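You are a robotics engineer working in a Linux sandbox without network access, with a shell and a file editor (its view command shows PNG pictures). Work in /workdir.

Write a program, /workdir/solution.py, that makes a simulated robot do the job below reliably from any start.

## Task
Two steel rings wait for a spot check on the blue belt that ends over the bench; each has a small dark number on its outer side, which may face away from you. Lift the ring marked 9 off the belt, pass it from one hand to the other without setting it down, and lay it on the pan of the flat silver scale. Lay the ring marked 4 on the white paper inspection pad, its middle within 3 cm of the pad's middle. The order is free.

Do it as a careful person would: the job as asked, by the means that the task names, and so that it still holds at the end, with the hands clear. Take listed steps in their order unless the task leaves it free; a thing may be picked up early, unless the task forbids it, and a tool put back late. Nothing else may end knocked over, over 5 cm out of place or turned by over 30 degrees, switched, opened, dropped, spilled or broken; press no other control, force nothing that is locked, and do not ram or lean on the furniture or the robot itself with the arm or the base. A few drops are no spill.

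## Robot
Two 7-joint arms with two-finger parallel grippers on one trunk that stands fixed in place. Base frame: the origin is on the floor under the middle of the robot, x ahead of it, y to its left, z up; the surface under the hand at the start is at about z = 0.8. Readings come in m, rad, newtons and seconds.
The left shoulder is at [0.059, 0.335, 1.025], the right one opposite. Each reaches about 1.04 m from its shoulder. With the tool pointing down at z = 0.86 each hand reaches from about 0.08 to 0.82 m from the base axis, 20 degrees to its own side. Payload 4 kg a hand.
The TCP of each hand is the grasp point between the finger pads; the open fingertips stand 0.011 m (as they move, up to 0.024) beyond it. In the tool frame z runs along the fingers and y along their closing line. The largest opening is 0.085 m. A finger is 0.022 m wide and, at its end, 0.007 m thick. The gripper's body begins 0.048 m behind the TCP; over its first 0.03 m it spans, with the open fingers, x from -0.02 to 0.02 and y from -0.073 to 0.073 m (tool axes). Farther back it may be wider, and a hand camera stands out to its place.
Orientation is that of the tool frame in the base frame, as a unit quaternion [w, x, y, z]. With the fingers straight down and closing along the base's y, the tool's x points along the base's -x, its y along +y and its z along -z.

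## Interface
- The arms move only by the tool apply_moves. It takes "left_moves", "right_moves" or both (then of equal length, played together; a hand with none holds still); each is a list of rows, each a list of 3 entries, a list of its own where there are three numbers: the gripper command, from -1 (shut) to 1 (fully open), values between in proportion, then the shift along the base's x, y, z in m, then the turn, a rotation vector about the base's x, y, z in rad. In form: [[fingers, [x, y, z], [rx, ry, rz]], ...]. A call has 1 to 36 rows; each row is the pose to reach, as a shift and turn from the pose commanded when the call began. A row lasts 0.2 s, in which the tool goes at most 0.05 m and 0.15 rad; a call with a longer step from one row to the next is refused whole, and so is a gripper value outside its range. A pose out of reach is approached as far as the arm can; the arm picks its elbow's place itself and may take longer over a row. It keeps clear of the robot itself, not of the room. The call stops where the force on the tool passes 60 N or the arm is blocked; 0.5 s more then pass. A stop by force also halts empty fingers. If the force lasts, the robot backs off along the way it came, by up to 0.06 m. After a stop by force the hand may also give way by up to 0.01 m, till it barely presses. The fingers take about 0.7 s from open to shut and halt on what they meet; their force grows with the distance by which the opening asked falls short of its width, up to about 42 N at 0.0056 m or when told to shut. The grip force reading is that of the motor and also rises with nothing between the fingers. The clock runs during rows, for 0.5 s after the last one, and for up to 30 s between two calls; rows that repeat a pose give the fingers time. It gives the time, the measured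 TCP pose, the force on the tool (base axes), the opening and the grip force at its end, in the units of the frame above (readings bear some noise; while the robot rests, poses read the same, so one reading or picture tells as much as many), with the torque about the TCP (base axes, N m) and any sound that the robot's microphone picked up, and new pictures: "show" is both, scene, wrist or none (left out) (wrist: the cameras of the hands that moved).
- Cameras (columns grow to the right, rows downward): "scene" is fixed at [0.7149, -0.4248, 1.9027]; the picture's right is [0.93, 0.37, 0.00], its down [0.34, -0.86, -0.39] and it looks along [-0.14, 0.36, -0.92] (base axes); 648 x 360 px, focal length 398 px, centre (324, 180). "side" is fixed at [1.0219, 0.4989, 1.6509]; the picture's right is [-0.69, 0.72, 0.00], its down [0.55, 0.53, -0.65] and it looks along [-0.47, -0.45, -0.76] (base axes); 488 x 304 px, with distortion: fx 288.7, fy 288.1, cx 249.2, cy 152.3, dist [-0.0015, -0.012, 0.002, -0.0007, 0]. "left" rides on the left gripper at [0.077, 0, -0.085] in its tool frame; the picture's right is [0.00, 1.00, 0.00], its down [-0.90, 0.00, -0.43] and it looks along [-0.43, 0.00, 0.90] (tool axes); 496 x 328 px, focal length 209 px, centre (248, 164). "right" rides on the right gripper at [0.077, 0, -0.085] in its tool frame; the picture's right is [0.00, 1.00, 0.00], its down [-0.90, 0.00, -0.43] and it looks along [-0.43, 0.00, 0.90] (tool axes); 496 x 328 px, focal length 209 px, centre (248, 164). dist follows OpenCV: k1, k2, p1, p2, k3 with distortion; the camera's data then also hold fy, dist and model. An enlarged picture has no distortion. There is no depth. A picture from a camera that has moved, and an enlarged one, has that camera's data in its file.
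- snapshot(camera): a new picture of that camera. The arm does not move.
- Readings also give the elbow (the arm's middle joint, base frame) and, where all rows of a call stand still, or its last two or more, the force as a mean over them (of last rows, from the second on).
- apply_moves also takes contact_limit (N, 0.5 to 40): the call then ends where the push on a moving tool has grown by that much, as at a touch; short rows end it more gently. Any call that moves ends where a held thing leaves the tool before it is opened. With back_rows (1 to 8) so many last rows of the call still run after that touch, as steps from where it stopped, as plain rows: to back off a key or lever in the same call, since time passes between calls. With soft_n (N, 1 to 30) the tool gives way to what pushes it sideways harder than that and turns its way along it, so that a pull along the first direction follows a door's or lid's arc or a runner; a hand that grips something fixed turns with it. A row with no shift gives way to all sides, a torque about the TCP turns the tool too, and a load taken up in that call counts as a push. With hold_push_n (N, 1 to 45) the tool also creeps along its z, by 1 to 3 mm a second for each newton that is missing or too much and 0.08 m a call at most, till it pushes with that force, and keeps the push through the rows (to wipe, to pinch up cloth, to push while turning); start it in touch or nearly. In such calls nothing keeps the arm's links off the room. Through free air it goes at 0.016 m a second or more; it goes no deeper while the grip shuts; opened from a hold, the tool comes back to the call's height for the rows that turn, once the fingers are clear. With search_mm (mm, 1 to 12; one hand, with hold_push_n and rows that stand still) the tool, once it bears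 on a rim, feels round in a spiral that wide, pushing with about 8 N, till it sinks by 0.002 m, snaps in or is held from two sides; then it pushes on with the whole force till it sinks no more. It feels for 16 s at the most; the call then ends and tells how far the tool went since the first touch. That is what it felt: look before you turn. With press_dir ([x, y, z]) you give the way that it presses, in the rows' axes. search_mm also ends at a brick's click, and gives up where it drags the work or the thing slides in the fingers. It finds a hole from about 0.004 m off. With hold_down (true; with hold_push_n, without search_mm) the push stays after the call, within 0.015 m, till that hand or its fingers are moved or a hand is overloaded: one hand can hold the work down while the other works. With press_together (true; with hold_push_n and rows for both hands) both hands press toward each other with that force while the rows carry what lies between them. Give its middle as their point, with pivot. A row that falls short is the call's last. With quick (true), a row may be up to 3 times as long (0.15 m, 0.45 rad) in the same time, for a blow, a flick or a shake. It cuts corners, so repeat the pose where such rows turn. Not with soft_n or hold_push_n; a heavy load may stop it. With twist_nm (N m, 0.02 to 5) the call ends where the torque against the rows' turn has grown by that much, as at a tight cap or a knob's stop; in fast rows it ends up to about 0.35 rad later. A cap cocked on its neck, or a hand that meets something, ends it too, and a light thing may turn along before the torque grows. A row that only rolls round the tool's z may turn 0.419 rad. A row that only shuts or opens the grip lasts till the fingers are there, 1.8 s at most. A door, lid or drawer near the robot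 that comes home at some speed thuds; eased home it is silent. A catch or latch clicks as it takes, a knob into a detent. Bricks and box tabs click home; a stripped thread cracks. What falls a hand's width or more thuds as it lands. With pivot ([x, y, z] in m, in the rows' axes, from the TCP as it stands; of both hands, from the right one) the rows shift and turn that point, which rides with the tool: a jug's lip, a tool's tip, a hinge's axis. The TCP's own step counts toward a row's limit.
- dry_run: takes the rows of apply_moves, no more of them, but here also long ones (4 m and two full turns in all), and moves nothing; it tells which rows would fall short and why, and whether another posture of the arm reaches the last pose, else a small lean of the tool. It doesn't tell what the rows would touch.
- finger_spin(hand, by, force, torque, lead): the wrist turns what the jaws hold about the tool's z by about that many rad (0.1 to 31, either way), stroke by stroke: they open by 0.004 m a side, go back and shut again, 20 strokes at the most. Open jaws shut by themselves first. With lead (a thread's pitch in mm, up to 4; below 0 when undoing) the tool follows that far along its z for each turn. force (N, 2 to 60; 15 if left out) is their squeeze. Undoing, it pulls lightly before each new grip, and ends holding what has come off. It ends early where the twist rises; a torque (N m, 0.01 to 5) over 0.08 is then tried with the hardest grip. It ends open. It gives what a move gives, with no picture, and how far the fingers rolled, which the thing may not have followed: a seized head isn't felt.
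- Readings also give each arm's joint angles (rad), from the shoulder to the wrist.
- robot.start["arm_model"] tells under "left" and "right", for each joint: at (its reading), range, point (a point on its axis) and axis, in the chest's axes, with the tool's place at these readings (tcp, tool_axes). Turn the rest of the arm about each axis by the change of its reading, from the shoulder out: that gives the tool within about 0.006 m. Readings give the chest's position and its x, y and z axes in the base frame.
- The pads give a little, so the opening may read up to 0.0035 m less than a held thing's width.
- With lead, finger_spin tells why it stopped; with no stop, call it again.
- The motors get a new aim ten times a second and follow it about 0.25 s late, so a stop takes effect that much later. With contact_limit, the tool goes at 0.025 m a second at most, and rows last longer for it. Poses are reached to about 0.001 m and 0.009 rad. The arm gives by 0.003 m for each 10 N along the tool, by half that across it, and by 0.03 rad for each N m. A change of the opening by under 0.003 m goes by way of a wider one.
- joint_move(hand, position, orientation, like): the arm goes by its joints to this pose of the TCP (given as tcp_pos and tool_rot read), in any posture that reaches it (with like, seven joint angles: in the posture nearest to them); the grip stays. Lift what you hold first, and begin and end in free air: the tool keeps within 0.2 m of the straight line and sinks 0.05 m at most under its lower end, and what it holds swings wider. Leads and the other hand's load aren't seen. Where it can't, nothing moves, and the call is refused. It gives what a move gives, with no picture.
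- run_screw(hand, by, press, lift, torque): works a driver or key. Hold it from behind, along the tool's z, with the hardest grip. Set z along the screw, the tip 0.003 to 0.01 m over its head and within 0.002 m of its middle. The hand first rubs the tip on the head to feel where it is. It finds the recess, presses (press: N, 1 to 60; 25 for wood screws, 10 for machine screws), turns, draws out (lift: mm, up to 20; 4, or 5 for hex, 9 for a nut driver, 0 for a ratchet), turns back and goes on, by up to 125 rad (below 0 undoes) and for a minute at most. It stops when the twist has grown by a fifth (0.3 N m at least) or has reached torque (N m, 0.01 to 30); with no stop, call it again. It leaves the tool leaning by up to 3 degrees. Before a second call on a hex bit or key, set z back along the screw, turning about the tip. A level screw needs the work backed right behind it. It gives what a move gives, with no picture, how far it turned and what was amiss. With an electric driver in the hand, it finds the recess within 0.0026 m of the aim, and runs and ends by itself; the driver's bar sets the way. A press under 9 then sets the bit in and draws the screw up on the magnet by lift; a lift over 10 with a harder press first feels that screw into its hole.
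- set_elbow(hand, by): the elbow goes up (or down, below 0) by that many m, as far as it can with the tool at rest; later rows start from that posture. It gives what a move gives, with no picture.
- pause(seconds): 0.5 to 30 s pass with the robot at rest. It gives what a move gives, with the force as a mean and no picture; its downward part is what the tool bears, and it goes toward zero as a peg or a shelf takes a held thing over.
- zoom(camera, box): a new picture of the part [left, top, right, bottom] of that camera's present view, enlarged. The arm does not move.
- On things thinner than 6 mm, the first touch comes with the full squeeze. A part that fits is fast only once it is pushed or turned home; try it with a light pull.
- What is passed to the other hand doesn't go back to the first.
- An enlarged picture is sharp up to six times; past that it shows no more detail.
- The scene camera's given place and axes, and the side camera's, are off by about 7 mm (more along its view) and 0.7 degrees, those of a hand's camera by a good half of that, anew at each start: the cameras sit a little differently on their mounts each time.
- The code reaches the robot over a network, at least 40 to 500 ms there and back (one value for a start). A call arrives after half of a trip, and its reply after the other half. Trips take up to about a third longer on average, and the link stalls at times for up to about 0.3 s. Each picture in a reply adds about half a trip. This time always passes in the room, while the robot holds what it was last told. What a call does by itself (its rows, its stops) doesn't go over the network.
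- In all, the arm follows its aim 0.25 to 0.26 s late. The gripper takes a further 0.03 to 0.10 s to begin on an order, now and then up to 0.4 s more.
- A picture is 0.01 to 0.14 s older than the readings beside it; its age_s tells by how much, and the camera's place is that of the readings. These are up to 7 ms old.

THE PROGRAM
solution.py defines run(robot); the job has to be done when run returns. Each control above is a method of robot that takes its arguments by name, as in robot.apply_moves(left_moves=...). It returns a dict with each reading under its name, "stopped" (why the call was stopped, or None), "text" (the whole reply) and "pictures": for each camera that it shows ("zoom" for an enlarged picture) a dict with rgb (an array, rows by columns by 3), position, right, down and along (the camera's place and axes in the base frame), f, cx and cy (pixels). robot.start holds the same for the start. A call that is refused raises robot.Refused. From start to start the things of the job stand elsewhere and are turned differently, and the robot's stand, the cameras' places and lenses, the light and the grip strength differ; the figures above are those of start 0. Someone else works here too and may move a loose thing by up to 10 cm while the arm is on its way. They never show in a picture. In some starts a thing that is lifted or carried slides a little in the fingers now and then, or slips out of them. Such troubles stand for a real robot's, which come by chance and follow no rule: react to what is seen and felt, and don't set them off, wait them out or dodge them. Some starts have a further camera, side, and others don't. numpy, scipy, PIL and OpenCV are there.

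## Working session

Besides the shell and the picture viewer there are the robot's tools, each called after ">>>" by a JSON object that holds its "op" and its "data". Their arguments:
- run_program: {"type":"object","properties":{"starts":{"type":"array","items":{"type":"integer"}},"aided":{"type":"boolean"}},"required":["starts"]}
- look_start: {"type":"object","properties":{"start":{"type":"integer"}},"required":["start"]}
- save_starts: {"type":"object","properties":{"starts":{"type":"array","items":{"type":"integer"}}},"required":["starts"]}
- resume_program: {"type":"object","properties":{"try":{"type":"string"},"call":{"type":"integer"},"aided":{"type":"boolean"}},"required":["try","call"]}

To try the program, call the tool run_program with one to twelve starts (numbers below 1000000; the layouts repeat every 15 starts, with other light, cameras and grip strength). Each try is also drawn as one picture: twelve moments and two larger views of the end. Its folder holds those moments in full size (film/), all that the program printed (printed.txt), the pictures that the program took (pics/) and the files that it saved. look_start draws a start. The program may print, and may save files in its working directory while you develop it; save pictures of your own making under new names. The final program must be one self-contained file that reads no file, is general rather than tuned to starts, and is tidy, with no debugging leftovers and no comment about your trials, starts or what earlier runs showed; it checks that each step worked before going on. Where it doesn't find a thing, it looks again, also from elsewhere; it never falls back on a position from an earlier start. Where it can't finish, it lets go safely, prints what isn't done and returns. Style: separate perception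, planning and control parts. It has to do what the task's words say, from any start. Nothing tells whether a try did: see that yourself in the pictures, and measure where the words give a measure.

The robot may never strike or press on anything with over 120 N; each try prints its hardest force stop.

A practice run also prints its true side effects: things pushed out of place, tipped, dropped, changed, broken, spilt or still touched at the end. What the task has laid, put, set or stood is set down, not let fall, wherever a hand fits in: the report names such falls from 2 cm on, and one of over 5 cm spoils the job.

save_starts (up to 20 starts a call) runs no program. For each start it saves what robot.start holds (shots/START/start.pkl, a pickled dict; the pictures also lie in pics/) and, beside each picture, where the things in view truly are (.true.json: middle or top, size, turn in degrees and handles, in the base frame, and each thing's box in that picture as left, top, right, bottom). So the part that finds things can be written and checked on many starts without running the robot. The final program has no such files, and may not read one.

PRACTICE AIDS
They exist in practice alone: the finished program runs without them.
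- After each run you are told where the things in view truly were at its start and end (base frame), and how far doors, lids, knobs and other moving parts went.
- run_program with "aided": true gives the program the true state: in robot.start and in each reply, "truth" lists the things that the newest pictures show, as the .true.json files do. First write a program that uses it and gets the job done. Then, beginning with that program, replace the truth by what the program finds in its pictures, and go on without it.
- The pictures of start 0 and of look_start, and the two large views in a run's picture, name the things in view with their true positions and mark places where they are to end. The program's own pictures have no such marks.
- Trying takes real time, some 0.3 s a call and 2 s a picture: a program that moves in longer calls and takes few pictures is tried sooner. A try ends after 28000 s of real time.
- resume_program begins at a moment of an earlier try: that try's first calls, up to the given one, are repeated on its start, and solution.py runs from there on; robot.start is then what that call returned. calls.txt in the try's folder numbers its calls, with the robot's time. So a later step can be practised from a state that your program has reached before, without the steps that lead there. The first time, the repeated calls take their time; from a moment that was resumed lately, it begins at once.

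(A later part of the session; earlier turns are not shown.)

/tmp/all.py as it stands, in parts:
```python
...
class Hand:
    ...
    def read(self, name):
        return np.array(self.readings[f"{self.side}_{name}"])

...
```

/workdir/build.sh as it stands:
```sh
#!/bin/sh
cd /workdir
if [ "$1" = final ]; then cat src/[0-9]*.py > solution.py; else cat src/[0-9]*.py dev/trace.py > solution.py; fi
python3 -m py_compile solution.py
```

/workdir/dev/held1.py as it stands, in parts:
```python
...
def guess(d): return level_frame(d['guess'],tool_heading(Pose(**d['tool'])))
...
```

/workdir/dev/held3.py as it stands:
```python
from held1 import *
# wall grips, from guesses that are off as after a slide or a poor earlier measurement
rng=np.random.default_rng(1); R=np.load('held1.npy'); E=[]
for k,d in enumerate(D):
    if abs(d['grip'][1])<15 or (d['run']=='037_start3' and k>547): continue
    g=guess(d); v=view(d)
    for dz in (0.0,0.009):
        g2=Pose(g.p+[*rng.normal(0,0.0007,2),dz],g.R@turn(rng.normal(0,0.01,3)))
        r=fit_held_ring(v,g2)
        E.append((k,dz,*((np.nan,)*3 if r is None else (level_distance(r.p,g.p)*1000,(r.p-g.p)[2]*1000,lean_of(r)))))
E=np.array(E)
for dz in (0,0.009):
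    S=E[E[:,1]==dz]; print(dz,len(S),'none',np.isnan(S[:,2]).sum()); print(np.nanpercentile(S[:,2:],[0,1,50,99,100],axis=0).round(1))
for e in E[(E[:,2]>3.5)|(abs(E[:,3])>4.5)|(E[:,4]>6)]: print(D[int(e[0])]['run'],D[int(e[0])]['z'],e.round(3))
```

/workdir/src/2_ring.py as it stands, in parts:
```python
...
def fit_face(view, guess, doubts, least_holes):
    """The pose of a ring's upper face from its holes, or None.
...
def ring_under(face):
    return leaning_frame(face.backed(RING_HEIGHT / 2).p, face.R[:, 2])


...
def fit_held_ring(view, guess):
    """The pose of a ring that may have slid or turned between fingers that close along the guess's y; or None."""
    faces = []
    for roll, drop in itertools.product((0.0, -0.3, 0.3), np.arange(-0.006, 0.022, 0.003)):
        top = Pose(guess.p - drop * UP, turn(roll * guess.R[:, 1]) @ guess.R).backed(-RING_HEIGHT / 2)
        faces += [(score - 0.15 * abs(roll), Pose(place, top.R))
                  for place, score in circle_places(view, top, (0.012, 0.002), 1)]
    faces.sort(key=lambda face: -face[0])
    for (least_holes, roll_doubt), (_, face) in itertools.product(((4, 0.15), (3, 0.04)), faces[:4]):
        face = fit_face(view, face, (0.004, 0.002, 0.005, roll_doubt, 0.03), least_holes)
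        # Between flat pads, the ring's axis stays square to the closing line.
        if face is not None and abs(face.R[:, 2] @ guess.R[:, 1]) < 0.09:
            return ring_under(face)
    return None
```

```bash
cd /workdir && sed -n 1,380p src/6_control.py
```

```text
# ---------------------------------------------------------------- control

class Eye:
    """A fixed camera."""

    def __init__(self, robot, name):
        self.robot, self.name = robot, name
        self.first = View.of(robot.start["pictures"][name])

    def present(self):
        """The camera as it stands, with an old picture."""
        return self.first

    def _view(self, picture):
        return View.of(picture)

    def look(self):
        return self._view(self.robot.snapshot(camera=self.name)["pictures"][self.name])

    def look_at(self, point, radius):
        """An enlarged view of a ball around the point, or None if that is outside the picture."""
        view = self.present()
        if not view.shows(point):
            return None
        depth, distance = view.pose.inward(point)[2], np.linalg.norm(point - view.pose.p)
        half = view.size / 2 * np.clip(2 * view.focal * radius * distance / depth ** 2 / view.size[1], 1 / 6, 1)
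        middle = np.clip(view.pixels(point), half, view.size - half)
        box = np.r_[middle - half, middle + half].round().astype(int)
        return self._view(self.robot.zoom(camera=self.name, box=box.tolist())["pictures"]["zoom"])


class HandEye(Eye):
    """A hand's camera, whose place on the hand is found from the fingers in its picture."""

    def __init__(self, robot, hand):
        super().__init__(robot, hand.side)
        self.hand, self.mount, self.score = hand, hand.pose.inverse().times(self.first.pose), 0.0
        self.calibrate(self.first)

    def calibrate(self, view):
        offset, score = camera_offset(view, self.hand.pose)
        if score > self.score:
            self.mount, self.score = Pose(self.mount.outward(offset), self.mount.R), score

    def present(self):
        return replace(self.first, pose=self.hand.pose.times(self.mount))

    def in_tool_frame(self):
        return replace(self.first, pose=self.mount).without(self.hand.body())

    def _view(self, picture):
        view = View.of(picture)
        return replace(view, pose=Pose(self.hand.pose.outward(self.mount.p), view.pose.R))

    def look_past_hand(self):
        return self.look().without(self.hand.pose.outward(self.hand.body()))


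class Hand:
    """One arm with its gripper and camera."""
    SWING_Z = Cell.HIGHEST + 0.11

    def __init__(self, robot, side, readings, cell, rest, bench_heading):
        self.robot, self.side, self.readings, self.cell = robot, side, readings, cell
        self.rest, self.bench_heading = rest, bench_heading
        self.model = ArmModel(robot.start, side)
        self.rest_joints = self.model.posture(rest)
        self.aim, self.asked_opening = self.pose, FULL_OPENING
        self.ring = self.grip = self.held_width = None
        self.eye = HandEye(robot, self)

    def read(self, name):
        return np.array(self.readings[f"{self.side}_{name}"])

    @property
    def pose(self):
        return Pose(self.read("tcp_pos"), Rotation.from_quat(np.roll(self.read("tool_rot"), -1)).as_matrix())

    def body(self):
        """Points of the hand and what it holds, in the tool's frame."""
        points = hand_points(round(float(np.clip(self.read("width"), 0, FULL_OPENING)), 3))
        return points if self.ring is None else np.vstack([points, self.grip.inward(RING_POINTS)])

    def held_pose(self):
        ring = self.pose.times(self.grip.inverse())
        return leaning_frame(ring.p, ring.R[:, 2])

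    # Moves

    def _call(self, control, goal, **arguments):
        """Run a control that should end at the goal. Gives the reason if it did not."""
        try:
            reply = control(**arguments)
        except self.robot.Refused as refusal:
            raise Refusal(f"a move of the {self.side} hand was refused: {refusal}") from None
        self.readings.update(reply)
        shift, rotation = self.pose.way_to(goal)
        short = np.linalg.norm(shift) > 0.008 or np.linalg.norm(rotation) > 0.05
        reason = reply["stopped"] or ("it fell short" if short else None)
        self.aim = self.pose if reason else goal
        return reason

    def _play(self, steps, **options):
        fingers = 2 * self.asked_opening / FULL_OPENING - 1
        rows = [[fingers, *(part.tolist() for part in self.aim.way_to(step))] for step in steps]
        return self._call(self.robot.apply_moves, steps[-1], **{f"{self.side}_moves": rows}, **options)

    def _confirm(self, reason):
        self.check_hold()
        if reason:
            raise Failure(f"the {self.side} hand did not arrive: {reason}")

    def glide(self, poses, stride=0.04):
        """Straight moves through the poses."""
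        steps = steps_between(self.aim, poses, stride, 0.13)
        steps.append(steps[-1])
        for first in range(0, len(steps), 30):
            self._confirm(self._play(steps[first:first + 30]))

    def feel(self, shift, force=5.0):
        """A slow move that ends at a touch; tells whether it did."""
        steps = steps_between(self.aim, [self.aim.shifted(shift)], 0.04, 0.13)
        touched = self._play(steps + steps[-1:], contact_limit=force) is not None
        self.check_hold()
        return touched

    def settle(self, goal):
        """Go to a pose close by and take out the error that friction in the joints leaves."""
        self.glide([goal], stride=0.015)
        for _ in range(3):
            error = goal.p - self.pose.p
            if np.linalg.norm(error) < 0.0007:
                break
            self.glide([self.aim.shifted(error)])

    def rise(self, height):
        """Go up slowly, and a little back as well unless something stands close by."""
        back = 0.0 if self.cell.cramped(self.aim.raised(0.02), self.body()) else 0.01
        self.glide([self.aim.raised(height).backed(back)], stride=0.015)

    def stretch(self, shift):
        """Move by the shift, or by as much of it as the arm's length allows."""
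        steps = steps_between(self.aim, [self.aim.shifted(shift)], 0.01, 0.13)
        self._play(steps + steps[-1:])
        self.aim = self.pose

    def _route(self, goals, entry=None):
        """The poses that lead through the goals from here or from an entry, or None if the arm cannot follow."""
        start, joints = entry or (self.aim, self.read("joint angles"))
        route = self.cell.route(start, goals, self.body())
        return route if self.model.follow(joints, route) is not None else None

    def _high_over(self, pose):
        """Poses within reach at swinging height, over a pose or a little behind it."""
        high, ahead = pose.raised(max(0.0, self.SWING_Z - pose.p[2])), bearing(tool_heading(pose))
        return filter(self.model.within_reach, (high.shifted(-pull * ahead) for pull in (0, 0.1, 0.2, 0.3, -0.1)))

    def _entry(self, goals):
        """A high pose and posture from which straight moves lead through the goals, or None."""
        for pose in (self.rest, *itertools.islice(self._high_over(goals[0]), 1)):
            joints = self.rest_joints if pose is self.rest else self.model.posture(pose)
            if joints is not None and self._route(goals, (pose, joints)):
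                return pose, joints
        return None

    def can_go(self, goals):
        return self._route(goals) is not None

    def choose(self, options, now=True):
        """From pairs of a choice and its poses, the first choice that the arm can do; direct ways come first."""
        options = [(choice, goals) for choice, goals in options if all(map(self.model.within_reach, goals))]
        for way, (choice, goals) in itertools.product([self._route] * now + [self._entry], options):
            if way(goals):
                return choice
        return None

    def travel(self, *goals, onward=()):
        """Through free air and over whatever is in the way, into a posture that also serves the onward poses."""
        goals = [via.raised(self.cell.lift_needed(via, self.body())) for via in goals[:-1]] + [goals[-1]]
        chain = [*goals, *onward]
        if not self.can_go(chain):
            self.lift_elbow()
        entry = None if self.can_go(chain) else self._entry(chain)
        if entry:
            try:
                self.swing_to(*entry)
            except Refusal:
                self.swing_to(self.rest, self.rest_joints)
                self.swing_to(*entry)
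        route = self._route(goals)
        if route is None:
            raise Failure(f"the {self.side} arm has no way to {goals[-1].p.round(2)}")
        if self.cell.cramped(route[-1], self.body()):
            self.glide(route[:-1])
            if self.feel(route[-1].p - route[-2].p):
                raise Failure(f"the {self.side} hand met something on its way down")
        else:
            self.glide(route)
        self.lift_elbow()

    def lift_elbow(self):
        best = self.model.posture(self.aim)
        sag = 0.0 if best is None else self.model.elbow_height(best) - self.read("elbow")[2]
        if sag > 0.04:
            self._call(self.robot.set_elbow, self.aim, hand=self.side, by=float(sag))
            self.check_hold()

    def swing_to(self, pose, joints):
        """Rise well over everything, then go by the joints into a posture at a high pose."""
        if self.aim.p[2] < self.SWING_Z:
            turned = (Pose(self.aim.p, yawed(angle) @ self.aim.R) for angle in headings_near(0, 90, 30))
            routes = (self._route([high]) for start in turned for high in self._high_over(start))
            self.glide(next(filter(None, routes), [self.aim.raised(self.SWING_Z - self.aim.p[2])]))
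        orientation = np.roll(Rotation.from_matrix(pose.R).as_quat(), 1)
        self._confirm(self._call(self.robot.joint_move, pose, hand=self.side, position=pose.p.tolist(),
                                 orientation=orientation.tolist(), like=joints.tolist()))

    def park(self):
        if np.linalg.norm(self.aim.p - self.rest.p) > 0.01 or not np.allclose(self.aim.R, self.rest.R, atol=0.05):
            self.travel(self.rest)

    # Fingers

    def open_to(self, opening):
        self.asked_opening = opening
        if self._play([self.aim] * 3):
            self._play([self.aim] * 3)

    def open_wide(self):
        """Open the fingers fully, having risen to where they have room for that."""
        if self.asked_opening < FULL_OPENING:
            self.glide([self.aim.raised(self.cell.lift_needed(self.aim, hand_points(FULL_OPENING)))])
            self.open_to(FULL_OPENING)

    def take(self, ring):
        """Close on the ring; if the width is not that of the ring or of its wall, open again."""
        opening = self.asked_opening
        least, most = (0.076, 0.083) if opening == FULL_OPENING else (0.007, 0.021)
        self.open_to(0.0)
        if not least < self.read("width") < most:
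            self.open_to(opening)
            raise Failure(f"the {self.side} fingers did not close on the ring")
        self.ring, self.grip, self.held_width = ring, grip_between(ring.pose, self.pose), float(self.read("width"))
        ring.held = True

    def release(self):
        self.ring = None
        self.open_to(opening_for(self.grip))

    def leave_ring(self):
        """Let go of a ring that has been set down, and rise from it."""
        self.ring.held = False
        self.release()
        self.glide([self.aim.raised(0.05)], stride=0.015)

    def lower_ring(self):
        """Set the held ring down on whatever is straight below."""
        self.feel((BENCH_Z - RING_HEIGHT / 2 - self.ring.pose.p[2]) * UP)
        self.leave_ring()

    def check_hold(self):
        """Keep track of the held ring, and give up the step if it has left the fingers."""
        if self.ring is None:
            return
        self.ring.pose = self.held_pose()
        if self.read("width") < self.held_width - 0.005:
            self.ring.held, self.ring.lost, self.ring = False, True, None
            raise Slip(f"it slipped out of the {self.side} hand")

    def look_at_load(self):
        """Measure how the held ring lies in the fingers now."""
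        self.check_hold()
        guess = self.pose.times(self.grip.inverse())
        view = self.eye.look_at(guess.p, 0.062)
        seen = view and fit_held_ring(view, guess)
        if seen:
            self.ring.pose, self.grip = seen, grip_between(seen, self.pose)


class Job:
    """The steps of the spot check, each with its own check."""
    TOLERANCE = 0.023
    FAR = 0.08
    MOST_SLIPS = 20
    VEERS = (0, 0, 0, 20, -20, 50, -50, 90, 0, 130)

    def __init__(self, robot):
        readings, self.cell = dict(robot.start), Cell()
        self.left = Hand(robot, "left", readings, self.cell, Pose(np.array([0.64, 0.3, 1.24]), tool_axes(0, 36)), -80)
        self.right = Hand(robot, "right", readings, self.cell,
                          Pose(np.array([0.42, -0.37, 1.14]), tool_axes(70, 28)), 70)
        self.fixed_eyes = [Eye(robot, name) for name in ("scene", "side") if name in robot.start["pictures"]]
        self.veer = 0
        self.done = set()

    def other(self, hand):
        return self.right if hand is self.left else self.left

    def hand_for(self, ring):
        return self.right if ring.passed else self.left

    def headings(self, hand, place, step=10):
        """The hand's headings at a place, the likeliest first; they veer off after repeated failures."""
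        if self.cell.on_belt(place):
            return headings_near(self.veer / 5, 40, step)
        return headings_near(hand.bench_heading + self.veer, 180, step)

    # Looking

    def prepare(self):
        """Bring both arms into their working posture and find where the cameras sit on the hands."""
        for hand in (self.right, self.left):
            hand.swing_to(hand.rest, hand.rest_joints)
            hand.eye.calibrate(hand.eye.look_at(hand.pose.p, 0.05))

    def locate_belt(self):
        """Look at the belt from above until its end is in plain view."""
        hand, belt = self.left, next(filter(None, (find_belt(eye.first) for eye in self.fixed_eyes)), None)
        for back, side in ((0.0, 0.0), (0.02, 0.2), (0.04, -0.2), (0.06, 0.0)):
            spot = belt.outward([0.09 - back, 0, 0]) if belt else hand.rest.p + [-back, side, 0]
            hand.travel(Pose(np.r_[spot[:2], hand.rest.p[2]], hand.rest.R))
            view = hand.eye.look()
            seen = find_belt(view)
            if seen and view.without(hand.pose.outward(hand.body())).shows(seen.outward([-0.005, 0, 0])):
                return seen
            belt = seen or belt
        if belt is None:
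            raise Failure("the belt was not found")
        return belt

    def survey_belt(self):
        """Find the belt and its two rings, the nearer one first."""
        belt = self.cell.belt = self.locate_belt()
        rings = []
        for ahead in (0.02, 0.15, -0.06, -0.14):
            self.left.travel(self.left.aim.shifted(ahead * belt.R[:, 0] - abs(ahead) / 2 * UP))
            seen = self.rings_in_view(self.left.eye, belt.outward([0.3, 0, 0]), (0.3, 0.06), rings, 2)
            rings += [pose for pose in seen if self.cell.on_belt(pose.p)]
            if len(rings) >= 2:
                self.cell.rings = [Ring(pose) for pose in sorted(rings, key=lambda pose: pose.p[0])[:2]]
                return
        raise Failure("two rings were not found on the belt")

    def rings_in_view(self, eye, near, reach, known, wanted):
        """Poses of up to so many rings within reach of a place, other than the known ones."""
        view, places, found = eye.look(), [], []
        for level in (BENCH_Z + PAD.height / 2, BENCH_Z + SCALE.height, BELT_Z):
            plane = level_frame([*near[:2], level + RING_HEIGHT])
            places += [(score, place) for place, score in circle_places(view, plane, reach, 5)
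                       if abs(self.cell.support(place[None])[0] - level) < 0.014 + 0.01 * (level < BELT_Z)]
        for _, place in sorted(places, key=lambda item: -item[0])[:6]:
            if len(found) < wanted and all(level_distance(place, pose.p) > 0.05 for pose in known + found):
                close = eye.look_at(place, 0.06)
                pose = close and fit_ring(close, level_frame(place).raised(-RING_HEIGHT / 2), 0.015)
                if pose and all(level_distance(pose.p, other.p) > 0.03 for other in known + found):
                    found.append(pose)
        return found

    def read_numbers(self):
        """Look at the rings from one side after the other until their numbers are clear."""
        near, far = self.cell.rings

        def evidence(eye):
            total = 0.0
            for ring, sign in ((near, 1), (far, -1)):
                view = eye.look_at(ring.pose.p, 0.065)
                pose = view and fit_ring(view, ring.pose, 0.035)
                total += sign * digit_evidence(read_digit(view, pose)) if pose else 0.0
            return total

        near_is_nine = sum(evidence(eye) for eye in [self.left.eye] + self.fixed_eyes)
        for ring, azimuth in itertools.product((near, far), (80, 0, 135, -50, 40, 180, -100, -140)):
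            if abs(near_is_nine) >= 1:
                break
            tool = self.left.choose(side_views(self.cell, self.left.eye.in_tool_frame(), ring.pose.p, azimuth))
            if tool:
                with suppress(Failure):
                    self.left.travel(tool)
```

```bash
cd /workdir && sed -n 381,740p src/6_control.py
```

```text
                    near_is_nine += evidence(self.left.eye)
        if abs(near_is_nine) < 0.3:
            raise Failure("the numbers could not be read")
        near.number, far.number = (9, 4) if near_is_nine > 0 else (4, 9)

    def spot_slab(self, slab, view, near=None):
        """Look for the slab near a pose, or all over the bench; tells whether it was found."""
        anywhere = level_frame([self.cell.belt.p[0] - 0.08, -0.05, BENCH_Z])
        top = find_slab(view, slab, near or anywhere, 0.13 if near else (0.22, 0.5))
        if top:
            self.cell.tops[slab] = top
        return top is not None

    def search_slab(self, slab):
        """Look for the slab all over the bench, with the fixed cameras and then with a free hand."""
        if any(self.spot_slab(slab, eye.look()) for eye in self.fixed_eyes):
            return
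        for hand, y in ((self.right, -0.37), (self.right, -0.2), (self.left, 0.3), (self.left, 0.15)):
            if hand.ring is not None:
                continue
            if self.other(hand).ring is None:
                self.other(hand).park()
            hand.travel(Pose(np.array([0.42, y, 1.14]), tool_axes(hand.bench_heading, 30)))
            found = self.spot_slab(slab, hand.eye.look_past_hand())
            hand.park()
            if found:
                return
        raise Failure(f"the {slab.name} was not found")

    def see_slab_again(self, hand, slab):
        """Measure the slab from where the hand is, or search it if it has gone."""
        if not self.spot_slab(slab, hand.eye.look_past_hand(), self.cell.tops[slab]):
            self.search_slab(slab)

    def look_down_on(self, hand, place, height):
        """Bring the empty hand's camera about that high over a place; tells whether it got there."""
        camera = hand.eye.in_tool_frame()
        tool = hand.choose(overhead_views(self.cell, camera, place, height, self.headings(hand, place, 20)))
        if tool:
            hand.travel(tool)
        return tool is not None

    def search_ring(self, hand, ring):
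        """Find a ring that is not where it was last seen."""
        others = [other.pose for other in self.cell.rings if other is not ring]
        last, belt = np.r_[ring.pose.p[:2], self.cell.support(ring.pose.p[None]) + RING_HEIGHT], self.cell.belt
        spots = [(last, 0.25)] + [(belt.outward(spot), 0.36) for spot in (
            (-0.1, -0.2, -0.06), (0.25, 0, 0.02), (-0.1, 0.1, -0.06), (-0.1, -0.5, -0.06))]
        for spot, height in spots:
            eyes = [hand.eye] if self.look_down_on(hand, spot, height) else []
            for eye in eyes + self.fixed_eyes:
                for pose in self.rings_in_view(eye, spot, 0.22, others, 1):
                    ring.pose, ring.lost = pose, False
                    return
        raise Failure(f"ring {ring.number} was not found")

    def see_again(self, hand, ring):
        """Measure a lying ring from where the hand is, or search it if it has gone; gives how far off it was."""
        before, view = ring.pose.p, hand.eye.look_at(ring.pose.p, 0.065)
        seen = view and fit_ring(view, ring.pose, 0.02)
        if seen and all(other is ring or level_distance(seen.p, other.pose.p) > 0.03 for other in self.cell.rings):
            ring.pose = seen
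            return np.linalg.norm(seen.p - before)
        self.search_ring(hand, ring)
        return np.inf

    # Handling

    def next_step(self, hand, ring, grip):
        """Tool poses that follow on taking a lying ring in this grip; none if the grip does not serve."""
        if ring.to_pass:
            options = passing_options(self.cell, grip, headings_near(hand.bench_heading, 20), self.right.model)
        else:
            options = (option for seat in self.cell.seats(ring.slab)
                       for option in laying_options(self.cell, seat, grip, self.headings(hand, seat.p), but=ring))
        poses = hand.choose(((poses, poses) for _, poses in options), now=False) or []
        if poses and self.cell.on_belt(ring.pose.p):
            return next(belt_exits(self.cell, ring.pose.p, grip, tool_heading(poses[0])))[0] + poses
        return poses

    def choose_grip(self, hand, ring):
        """Heading, grip and onward poses for taking a lying ring; if it can be, so that the next step follows on."""
        makeshifts = []
        for room, grip in itertools.product((0.006, 0.002), grips_for(ring)):
            options = list(pick_options(self.cell, ring, grip, self.headings(hand, ring.pose.p), room))
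            onward = options and self.next_step(hand, ring, grip)
            heading = hand.choose((heading, poses + onward) for heading, poses in options if onward)
            if heading is not None:
                return heading, grip, onward
            makeshifts.append((not onward, grip, options))
        for _, grip, options in sorted(makeshifts, key=lambda makeshift: makeshift[0]):
            heading = hand.choose(options)
            if heading is not None:
                return heading, grip, []
        raise Failure("there is no room to take it")

    def draw_nearer(self, hand, ring):
        """Catch a ring far up the belt with the fingertips, and bring it to where the hand gets a full grip."""
        hand.travel(flat_approach(ring.pose.p, hand.model)[0].backed(0.06))
        if self.see_again(hand, ring) > 0.005:
            return
        over, ahead = flat_approach(ring.pose.p, hand.model)
        hand.settle(over.shifted(-0.03 * ahead))
        hand.stretch(0.03 * ahead)
        if level_distance(hand.pose.p, over.p) > 0.013:
            raise Failure("it lies out of reach")
        if hand.feel((over.p[2] - HOVER - hand.pose.p[2]) * UP):
            raise Failure("the fingers met something on their way round it")
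        way = (self.FAR / 2 - hand.model.overreach(ring.pose.p)) * self.cell.belt.R[:, 0]
        try:
            hand.open_to(2 * RING_RADIUS - 0.008)
            if hand.read("width") < 2 * RING_RADIUS - 0.005:
                raise Failure("the fingertips did not catch it")
            hand.glide([hand.aim.raised(0.003), hand.aim.raised(0.003).shifted(way)], stride=0.006)
        finally:
            hand.open_to(FULL_OPENING)
        ring.pose = ring.pose.shifted(way)
        hand.glide([hand.aim.raised(HOVER)], stride=0.015)

    def pick(self, hand, ring):
        """Look at the lying ring from just over it until it stays put, then take and lift it."""
        self.other(hand).park()
        hand.open_wide()
        if ring.lost:
            self.search_ring(hand, ring)
        for _ in range(8):
            if self.cell.on_belt(ring.pose.p) and hand.model.overreach(ring.pose.p) > self.FAR:
                self.draw_nearer(hand, ring)
                continue
            heading, grip, onward = self.choose_grip(hand, ring)
            look, *descent = approach(self.cell, ring.pose, heading, grip)
            hand.travel(look, onward=descent + onward)
            if self.see_again(hand, ring) < 0.005:
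                break
        else:
            raise Failure("it did not stay in view")
        _, over, _ = approach(self.cell, ring.pose, heading, grip)
        if opening_for(grip) != FULL_OPENING:
            hand.open_to(opening_for(grip))
            hand.travel(over)
        hand.settle(over)
        if hand.feel(-HOVER * ring.pose.R[:, 2]):
            raise Failure("the fingers met something on their way round it")
        hand.take(ring)
        drawn = hand.aim.raised(0.004).shifted(-hand.model.overreach(hand.aim.p) * bearing(heading))
        hand.glide([drawn, drawn.raised(0.026).backed(0.008)], stride=0.01)

    def leave_belt(self, hand, heading):
        """Bring a ring that is held over the belt to the bench, turning toward the heading."""
        if self.cell.on_belt(hand.ring.pose.p + 0.05 * self.cell.belt.R[:, 0]):
            poses = hand.choose(belt_exits(self.cell, hand.ring.pose.p, hand.grip, heading))
            if poses:
                hand.travel(*poses)
                hand.look_at_load()

    def carry(self, hand, place, heading):
        self.leave_belt(hand, heading)
        stations = [*map(level_frame, self.cell.way_round(hand.ring.pose.p, place.p)), place]
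        goals = [tool_for(station, heading, hand.grip) for station in stations]
        hand.travel(*(goals if hand.can_go(goals) else goals[-1:]))

    def hold_out(self, giver, taker):
        """Hold the ring level between the arms; gives heading and grip for the taking hand, or None."""
        self.leave_belt(giver, giver.bench_heading)
        headings = headings_near(giver.bench_heading + self.veer / 5, 20)
        choice = giver.choose(passing_options(self.cell, giver.grip, headings, taker.model))
        if choice is None:
            return None
        self.carry(giver, *choice)
        giver.look_at_load()
        if lean_of(giver.ring.pose) > 4:
            self.carry(giver, *choice)
        taking = taking_grip(giver.grip)
        return taking and (choice[1] + taking[0], taking[1])

    def hand_over(self, ring):
        """Pass the held ring from the left hand to the right one in the air."""
        giver, taker = self.left, self.right
        taking = self.hold_out(giver, taker)
        if taking is None:
            self.put_aside(giver)
            raise Failure("the other hand had no room to take it over")
        taker.open_to(WALL_OPENING)
        taker.travel(tool_for(ring.pose, *taking).backed(0.1))
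        for distance in (0.06, HOVER):
            giver.look_at_load()
            taker.glide([tool_for(ring.pose, *taking).backed(distance)], stride=0.02)
        giver.look_at_load()
        taker.settle(tool_for(ring.pose, *taking).backed(HOVER))
        if taker.feel(HOVER * taker.aim.R[:, 2]):
            raise Failure("the taking hand met something")
        giver.check_hold()
        taker.take(ring)
        giver.release()
        taker.check_hold()
        ring.passed = True
        giver.glide([giver.aim.backed(0.055)], stride=0.012)
        giver.glide([giver.aim.backed(0.06).raised(0.04)])
        taker.look_at_load()

    def choose_seat(self, hand, seats):
        """The first of the seats at which the held ring can be laid, and the heading for it; or None."""
        for seat in seats:
            heading = hand.choose(laying_options(self.cell, seat, hand.grip, self.headings(hand, seat.p)))
            if heading is not None:
                return seat, heading
        return None

    def set_down(self, hand, seat, heading):
        """From just over the seat, lower the held ring until it is borne, let go, and rise."""
        hand.look_at_load()
        hand.glide([tool_for(seat.raised(0.025), heading, hand.grip)], stride=0.015)
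        touched, early = hand.feel(-0.05 * UP, force=4.0), hand.ring.pose.p[2] > seat.p[2] + 0.012
        if not touched or (early and self.cell.cramped(hand.pose, hand_points(opening_for(hand.grip)))):
            hand.glide([hand.aim.raised(0.03)], stride=0.015)
            raise Failure("the ring did not come down on its place")
        hand.leave_ring()

    def put_aside(self, hand):
        """Set the held ring down on a free place on the bench, or else on open ground straight below."""
        choice = self.choose_seat(hand, self.cell.free_seats())
        if choice is not None:
            seat, heading = choice
            self.carry(hand, seat.raised(HOVER), heading)
            self.set_down(hand, seat, heading)
        elif self.cell.over_open_bench(hand.ring.pose.p):
            hand.lower_ring()
        else:
            raise Failure(f"there is no free place for ring {hand.ring.number}")

    def plan_laying(self, hand, slab):
        """Seat and heading for laying the held ring on the slab.

        With none, the ring is put aside for a new grip, and the slab is measured from close by.
        """
        choice = self.choose_seat(hand, self.cell.seats(slab))
        if choice is None:
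            self.put_aside(hand)
            hand.open_wide()
            self.look_down_on(hand, self.cell.seat(slab).p, 0.27)
            self.see_slab_again(hand, slab)
            raise Failure(f"the hand had no room at the {slab.name} with this grip")
        return choice

    def lay(self, hand, slab):
        """See where the slab is now, and lay the held ring on it."""
        self.other(hand).park()
        for _ in range(3):
            seat, heading = self.plan_laying(hand, slab)
            self.leave_belt(hand, heading)
            outlook = hand.choose(outlooks(self.cell, hand.eye.in_tool_frame(), hand.grip, slab, heading))
            self.carry(hand, outlook or seat.raised(0.12), heading)
            self.see_slab_again(hand, slab)
            hand.look_at_load()
            seat, heading = self.plan_laying(hand, slab)
            self.carry(hand, seat.raised(HOVER), heading)
            if not slab_has_left(hand.eye.look_past_hand(), slab, self.cell.tops[slab]):
                break
        self.set_down(hand, seat, heading)

    def inspect(self, ring):
        """See that the ring lies flat in its place."""
        hand, slab = self.hand_for(ring), ring.slab
        self.other(hand).park()
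        hand.open_wide()
        self.look_down_on(hand, ring.pose.p, 0.27)
        self.see_slab_again(hand, slab)
        self.see_again(hand, ring)
        offset = level_distance(ring.pose.p, self.cell.seat(slab).p)
        if offset > self.TOLERANCE or lean_of(ring.pose) > 5:
            raise Failure(f"it lies {100 * offset:.1f} cm off its place and leans by {lean_of(ring.pose):.0f} degrees")

    def back_off(self):
        """After a failed step, draw empty hands back from whatever they are at."""
        for hand in (self.right, self.left):
            with suppress(Failure):
                hand.check_hold()
        together = level_distance(self.left.aim.p, self.right.aim.p) < 0.15
        for hand in (self.right, self.left):
            if hand.ring is None and hand.aim.p[2] < Cell.HIGHEST:
                with suppress(Failure):
                    hand.open_to(hand.asked_opening or opening_for(hand.grip))
                    if together and hand.asked_opening < FULL_OPENING:
                        hand.glide([hand.aim.backed(0.07)], stride=0.015)
                    else:
                        hand.rise(0.04)

    def deliver(self, ring):
        """Bring a ring to its place, taking up the work again from wherever a step has failed."""
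        self.done.discard(ring.number)
        setbacks = slips = 0
        while setbacks < len(self.VEERS) and slips < self.MOST_SLIPS:
            self.veer = self.VEERS[setbacks]
            try:
                if not ring.held:
                    self.pick(self.hand_for(ring), ring)
                if ring.to_pass:
                    self.hand_over(ring)
                self.lay(self.hand_for(ring), ring.slab)
                self.inspect(ring)
                self.done.add(ring.number)
                break
            except Failure as trouble:
                print(f"Ring {ring.number}: {trouble}.")
                if isinstance(trouble, Slip):
                    slips += 1
                else:
                    setbacks += 1
                self.back_off()
        self.let_go()

    def let_go(self):
        """Set down whatever is still held: on a free place, or else on what is straight below."""
        for hand in (self.right, self.left):
            for veer in (0, 50, -50):
                if hand.ring is not None:
                    self.veer = veer
                    with suppress(Failure):
                        self.put_aside(hand)
            if hand.ring is not None:
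                with suppress(Failure):
                    hand.lower_ring()
        self.veer = 0

    def work(self):
        """Deliver both rings, the nearer one first, and see at the end that this one still lies in its place."""
        self.prepare()
        self.survey_belt()
        for slab in (PAD, SCALE):
            self.search_slab(slab)
        self.read_numbers()
        for ring in self.cell.rings:
            self.deliver(ring)
        first = self.cell.rings[0]
        if first.number in self.done:
            try:
                self.inspect(first)
            except Failure as trouble:
                print(f"Ring {first.number}: {trouble}.")
                self.deliver(first)


def run(robot):
    job = Job(robot)
    try:
        job.work()
    except (Failure, robot.Refused) as trouble:
        print(f"Stopped: {trouble}.")
        job.let_go()
    for hand in (job.left, job.right):
        with suppress(Failure):
            hand.park()
    for number, place in ((9, "passed from hand to hand and laid on the scale"), (4, "laid on the inspection pad")):
        print(f"Ring {number} was {place}." if number in job.done else f"Not done: ring {number} was not {place}.")
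```

```bash
cd /workdir && python3 - <<'E'
p='src/2_ring.py'; s=open(p).read()
old=s[s.index("    for (least_holes, roll_doubt), (_, face) in itertools.product(((4, 0.15), (3, 0.04)), faces[:4]):"):]
new='''    for least_holes, roll_doubt, most_roll in ((4, 0.15, 0.7), (3, 0.04, 0.15)):
        for _, face in faces[:4]:
            face = fit_face(view, face, (0.004, 0.002, 0.005, roll_doubt, 0.03), least_holes)
            # Between flat pads, the ring's axis stays square to the closing line.
            if face is not None and np.all(np.abs(face.R[:, 2] @ guess.R[:, :2]) < (most_roll, 0.09)):
                return ring_under(face)
    return None
'''
open(p,'w').write(s.replace(old,new))
E
./build.sh && cd dev && cat held1.py | head -40 && time python3 held3.py
```

```text
from runpics import *
D=pickle.load(open('held.pkl','rb'))
def view(d): return replace(pic(d['run'],d['z']),pose=Pose(**d['cam']))
def guess(d): return level_frame(d['guess'],tool_heading(Pose(**d['tool'])))
def parts(view,guess):
    faces=[]
    for roll, drop in itertools.product((0.0, -0.3, 0.3), np.arange(-0.006, 0.022, 0.003)):
        top = Pose(guess.p - drop * UP, turn(roll * guess.R[:, 1]) @ guess.R).backed(-RING_HEIGHT / 2)
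        faces += [(score, roll, Pose(place, top.R)) for place, score in circle_places(view, top, (0.012, 0.002), 1)]
    faces.sort(key=lambda face: 0.15 * abs(face[1]) - face[0])
    outline=next(((score,ring_under(face)) for score, roll, face in faces if roll == 0), None)
    for (least_holes, roll_doubt), (_, _, face) in itertools.product(((4, 0.15), (3, 0.04)), faces[:4]):
        face = fit_face(view, face, (0.004, 0.002, 0.005, roll_doubt, 0.03), least_holes)
        if face is not None and abs(face.R[:, 2] @ guess.R[:, 1]) < 0.09: return least_holes,ring_under(face),outline
    return 0,None,outline
if __name__=='__main__':
    R=[]
    for k,d in enumerate(D):
        g=guess(d); n,r,o=parts(view(d),g)
        R.append((k,n,abs(d['grip'][1])>15,d['side']=='right',np.nan if r is None else (r.p-g.p)[2]*1000,np.nan if r is None else lean_of(r),*( (o[0],(o[1].p-g.p)[2]*1000) if o else (0,np.nan))))
    np.save('held1.npy',np.array(R,float))
0 202 none 18
[[ 0.1 -3.3  0. ]
 [ 0.2 -3.   0. ]
 [ 1.1 -0.   0.8]
 [ 3.4  2.6  7.8]
 [ 4.   4.3 10. ]]
0.009 202 none 19
[[ 0.1 -3.7  0. ]
 [ 0.1 -3.   0. ]
 [ 1.1 -0.1  0.8]
 [ 3.4  2.8  7.8]
 [ 3.8  4.5 10.2]]
019_start63 097_zoom [272.      0.      3.497  -2.91    9.984]
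019_start63 097_zoom [272.      0.009   3.534  -3.021  10.155]
033_start12 126_zoom [426.      0.      2.817  -0.843   8.15 ]
033_start12 126_zoom [426.      0.009   2.842  -0.798   8.172]
036_start11 142_zoom [469.      0.      3.387  -1.959   7.758]
036_start11 142_zoom [469.      0.009   3.37   -1.996   7.685]
036_start3 099_zoom [484.      0.      4.002   1.59    0.842]
036_start3 099_zoom [484.      0.009   3.832   1.446   0.302]
real	2m35.823s
user	2m29.392s
sys	0m6.232s
```

```bash
cd /workdir && cat dev/exp.sh && cat dev/exp*.py | head -120; cat dev/judge.py
```

```text
#!/bin/sh
# usage: exp.sh "{1:'wall:-1:28', 2:'...'}"
cd /workdir; (cat src/[0-9]*.py dev/trace.py dev/exp.py; echo "_EXPS = $1") > solution.py; python3 -m py_compile solution.py


# ---- forced experiments (aided runs only; not part of the final program)
import json as _json, pickle as _pickle
_run0 = run
def _force_drop(job, hand, place, heading):
    job.carry(hand, place, heading)
    ring = hand.ring; ring.pose = hand.held_pose()
    _say('EXP drop at', _fmt(ring.pose))
    hand.ring = None; hand.open_to(opening_for(hand.grip) if opening_for(hand.grip) == FULL_OPENING else 0.05); hand.open_to(0.0)
    ring.held, ring.lost = False, True
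    raise Failure('forced drop')
def run(robot):
    pads = [t for t in robot.start['truth'] if t['name'] == 'inspection pad'] if isinstance(robot.start['truth'], list) else None
    p = np.array(pads[0]['centre'][:2])
    k = min(_PADS, key=lambda k: np.linalg.norm(p - _PADS[k]))
    for e in _EXPS[k].split():
        print('EXP', e); e = e.split(':')
        if e[0] == 'wall':
            g0 = grips_for
            globals()['grips_for'] = lambda ring, s=int(e[1]), t=int(e[2]): [wall_grip(t, s)] + g0(ring)
        if e[0] == 'noside':
            robot.start['pictures'].pop('side', None)
        if e[0] == 'digits':
            d0, cnt = digit_evidence, [int(e[1])]
            def de(s):
                cnt[0] -= 1
                return 0.0 if cnt[0] >= 0 else d0(s)
            globals()['digit_evidence'] = de
        if e[0] == 'shift':
            r0 = Job.read_numbers
            def rn(job, e=e, r0=r0):
                r0(job); slab = PAD if e[1] == 'pad' else SCALE; t = job.cell.tops[slab]
                job.cell.tops[slab] = Pose(t.p + [float(e[2]), float(e[3]), 0], t.R @ yawed(15))
            Job.read_numbers = rn
        if e[0] == 'drop':      # drop:ring:hand:frame:x:y:height over frame:heading
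            def wrap(name, e=e, todo=[True]):
                f0 = getattr(Job, name)
                def f(job, *a):
                    hand = job.left if e[2] == 'l' else job.right
                    if todo[0] and hand.ring is not None and hand.ring.number == int(e[1]):
                        todo[0] = False; c = job.cell
                        fr = {'belt': c.belt, 'pad': c.tops[PAD], 'scale': c.tops[SCALE], 'ring': level_frame(c.rings[0].pose.p)}[e[3]]
                        if e[2] == 'r': job.left.park()
                        if e[3] == 'belt': job.leave_belt = lambda *a: None
                        try: _force_drop(job, hand, level_frame(fr.outward([float(x) for x in e[4:7]])), float(e[7]))
                        finally: job.__dict__.pop('leave_belt', None)
                    return f0(job, *a)
                setattr(Job, name, f)
            todo = [True]
            wrap('hand_over', e, todo); wrap('lay', e, todo)
    _run0(robot)
_PADS = {1: [0.493, -0.103], 2: [0.494, 0.093], 3: [0.493, 0.014], 4: [0.454, 0.034], 5: [0.379, -0.035], 6: [0.508, 0.033], 7: [0.468, 0.114], 8: [0.426, 0.101],
         9: [0.366, -0.018], 10: [0.506, 0.045], 11: [0.495, -0.063], 12: [0.5, -0.087], 13: [0.452, 0.226], 14: [0.366, 0.033], 0: [0.37, -0.036]}
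_run1 = run
def run(robot):
    pads = [t for t in robot.start['truth'] if t['name'] == 'inspection pad']
    k = min(_PADS, key=lambda k: np.linalg.norm(np.array(pads[0]['centre'][:2]) - _PADS[k]))
    if 'offseat' in _EXPS[k]:
        s0 = Cell.seats
        Cell.seats = lambda c, slab: s0(c, slab)[-1:]
    _run1(robot)
_run2 = run
def run(robot):
    pads = [t for t in robot.start['truth'] if t['name'] == 'inspection pad']
    k = min(_PADS, key=lambda k: np.linalg.norm(np.array(pads[0]['centre'][:2]) - _PADS[k]))
    for e in _EXPS[k].split():
        e = e.split(':')
        if e[0] == 'far':
            d0 = Job.deliver
            def dv(job, ring, e=e, todo=[True]):
                if ring.number == 9 and todo[0]:
                    todo[0] = False; hand = job.left
                    hand.open_to(FULL_OPENING)
                    for _ in range(3):
                        hand.travel(flat_approach(ring.pose.p, hand.model)[0].backed(0.06))
                        if job.see_again(hand, ring) < 0.005: break
                    over, ahead = flat_approach(ring.pose.p, hand.model)
                    hand.settle(over.shifted(-0.006 * ahead)); hand.feel(-HOVER * UP); hand.open_to(0.072)
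                    hand.stretch(np.array([float(e[1]), float(e[2]), ring.pose.p[2]]) - ring.pose.p)
                    hand.open_to(FULL_OPENING); hand.stretch(HOVER * UP - 0.02 * ahead); hand.park()
                    _say('EXP ring put far')
                d0(job, ring)
            Job.deliver = dv
    _run2(robot)
import sys,glob,os,re
for d in sorted(glob.glob('/workdir/runs/%s_*'%sys.argv[1])):
    t=open(d+'/trace.txt').read() if os.path.exists(d+'/trace.txt') else ''
    print('==',os.path.basename(d),'|',open(d+'/printed.txt').read().replace('Ring 9 was passed from hand to hand and laid on the scale.\n','9ok ').replace('Ring 4 was laid on the inspection pad.','4ok').replace('\n',' ')[:700])
    g=re.findall(r'GRIP (\w)\w+ (\[.*\]) tilt([\d.]+) roll([-\d.]+)',t); last=None; out=[]
    for s,p,a,b in g:
        v=(s,*[round(float(x)/2)*2 for x in p.strip('[]').split()],round(float(a)/2)*2)
        if v!=last: out.append(f"{s}{[round(float(x)) for x in p.strip('[]').split()]}t{float(a):.0f}".replace(' ',''))
        last=v
    if t: print('    ',' '.join(out),'| searches',t.count('>> search_ring'),t.count('>> search_slab')-2,'digits',t.count('read_digit'),'nofit',len(re.findall(r'fit_ring.*-> None',t)))
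```

```bash
cd /workdir && dev/exp.sh "{3:'drop:9:l:belt:-0.02:-0.15:0.02:-60', 5:'wall:-1:40', 11:'wall:1:28', 7:'drop:4:l:belt:-0.03:-0.14:0.02:-60'}" && grep -n "def grips_for" -A16 src/5_plan.py
```

```text
157:def grips_for(ring):
158-    """Grips for a lying ring, best first. A flat hand leaves room for the other one to take over."""
159-    spans, pinches = ((53, 57), (40, 34, 28, 15)) if ring.to_pass else ((25, 35, 15, 45, 53, 57), (28, 15))
160-    return ([span_grip(tilt) for tilt in spans] + [wall_grip(tilt, side) for tilt in pinches for side in (-1, 1)]
161-            + [span_grip(tilt, 0.011) for tilt in (*spans, 25, 5)])
162-
163-
164-def grip_between(ring, tool):
165-    """The grip that a tool has on a ring."""
166-    grip = ring.inverse().times(tool)
167-    return level_frame(np.zeros(3), -tool_heading(grip)).times(grip)
168-
169-
170-def tool_for(ring, heading, grip):
171-    return Pose(ring.p, ring.R @ yawed(heading)).times(grip)
172-
173-
```

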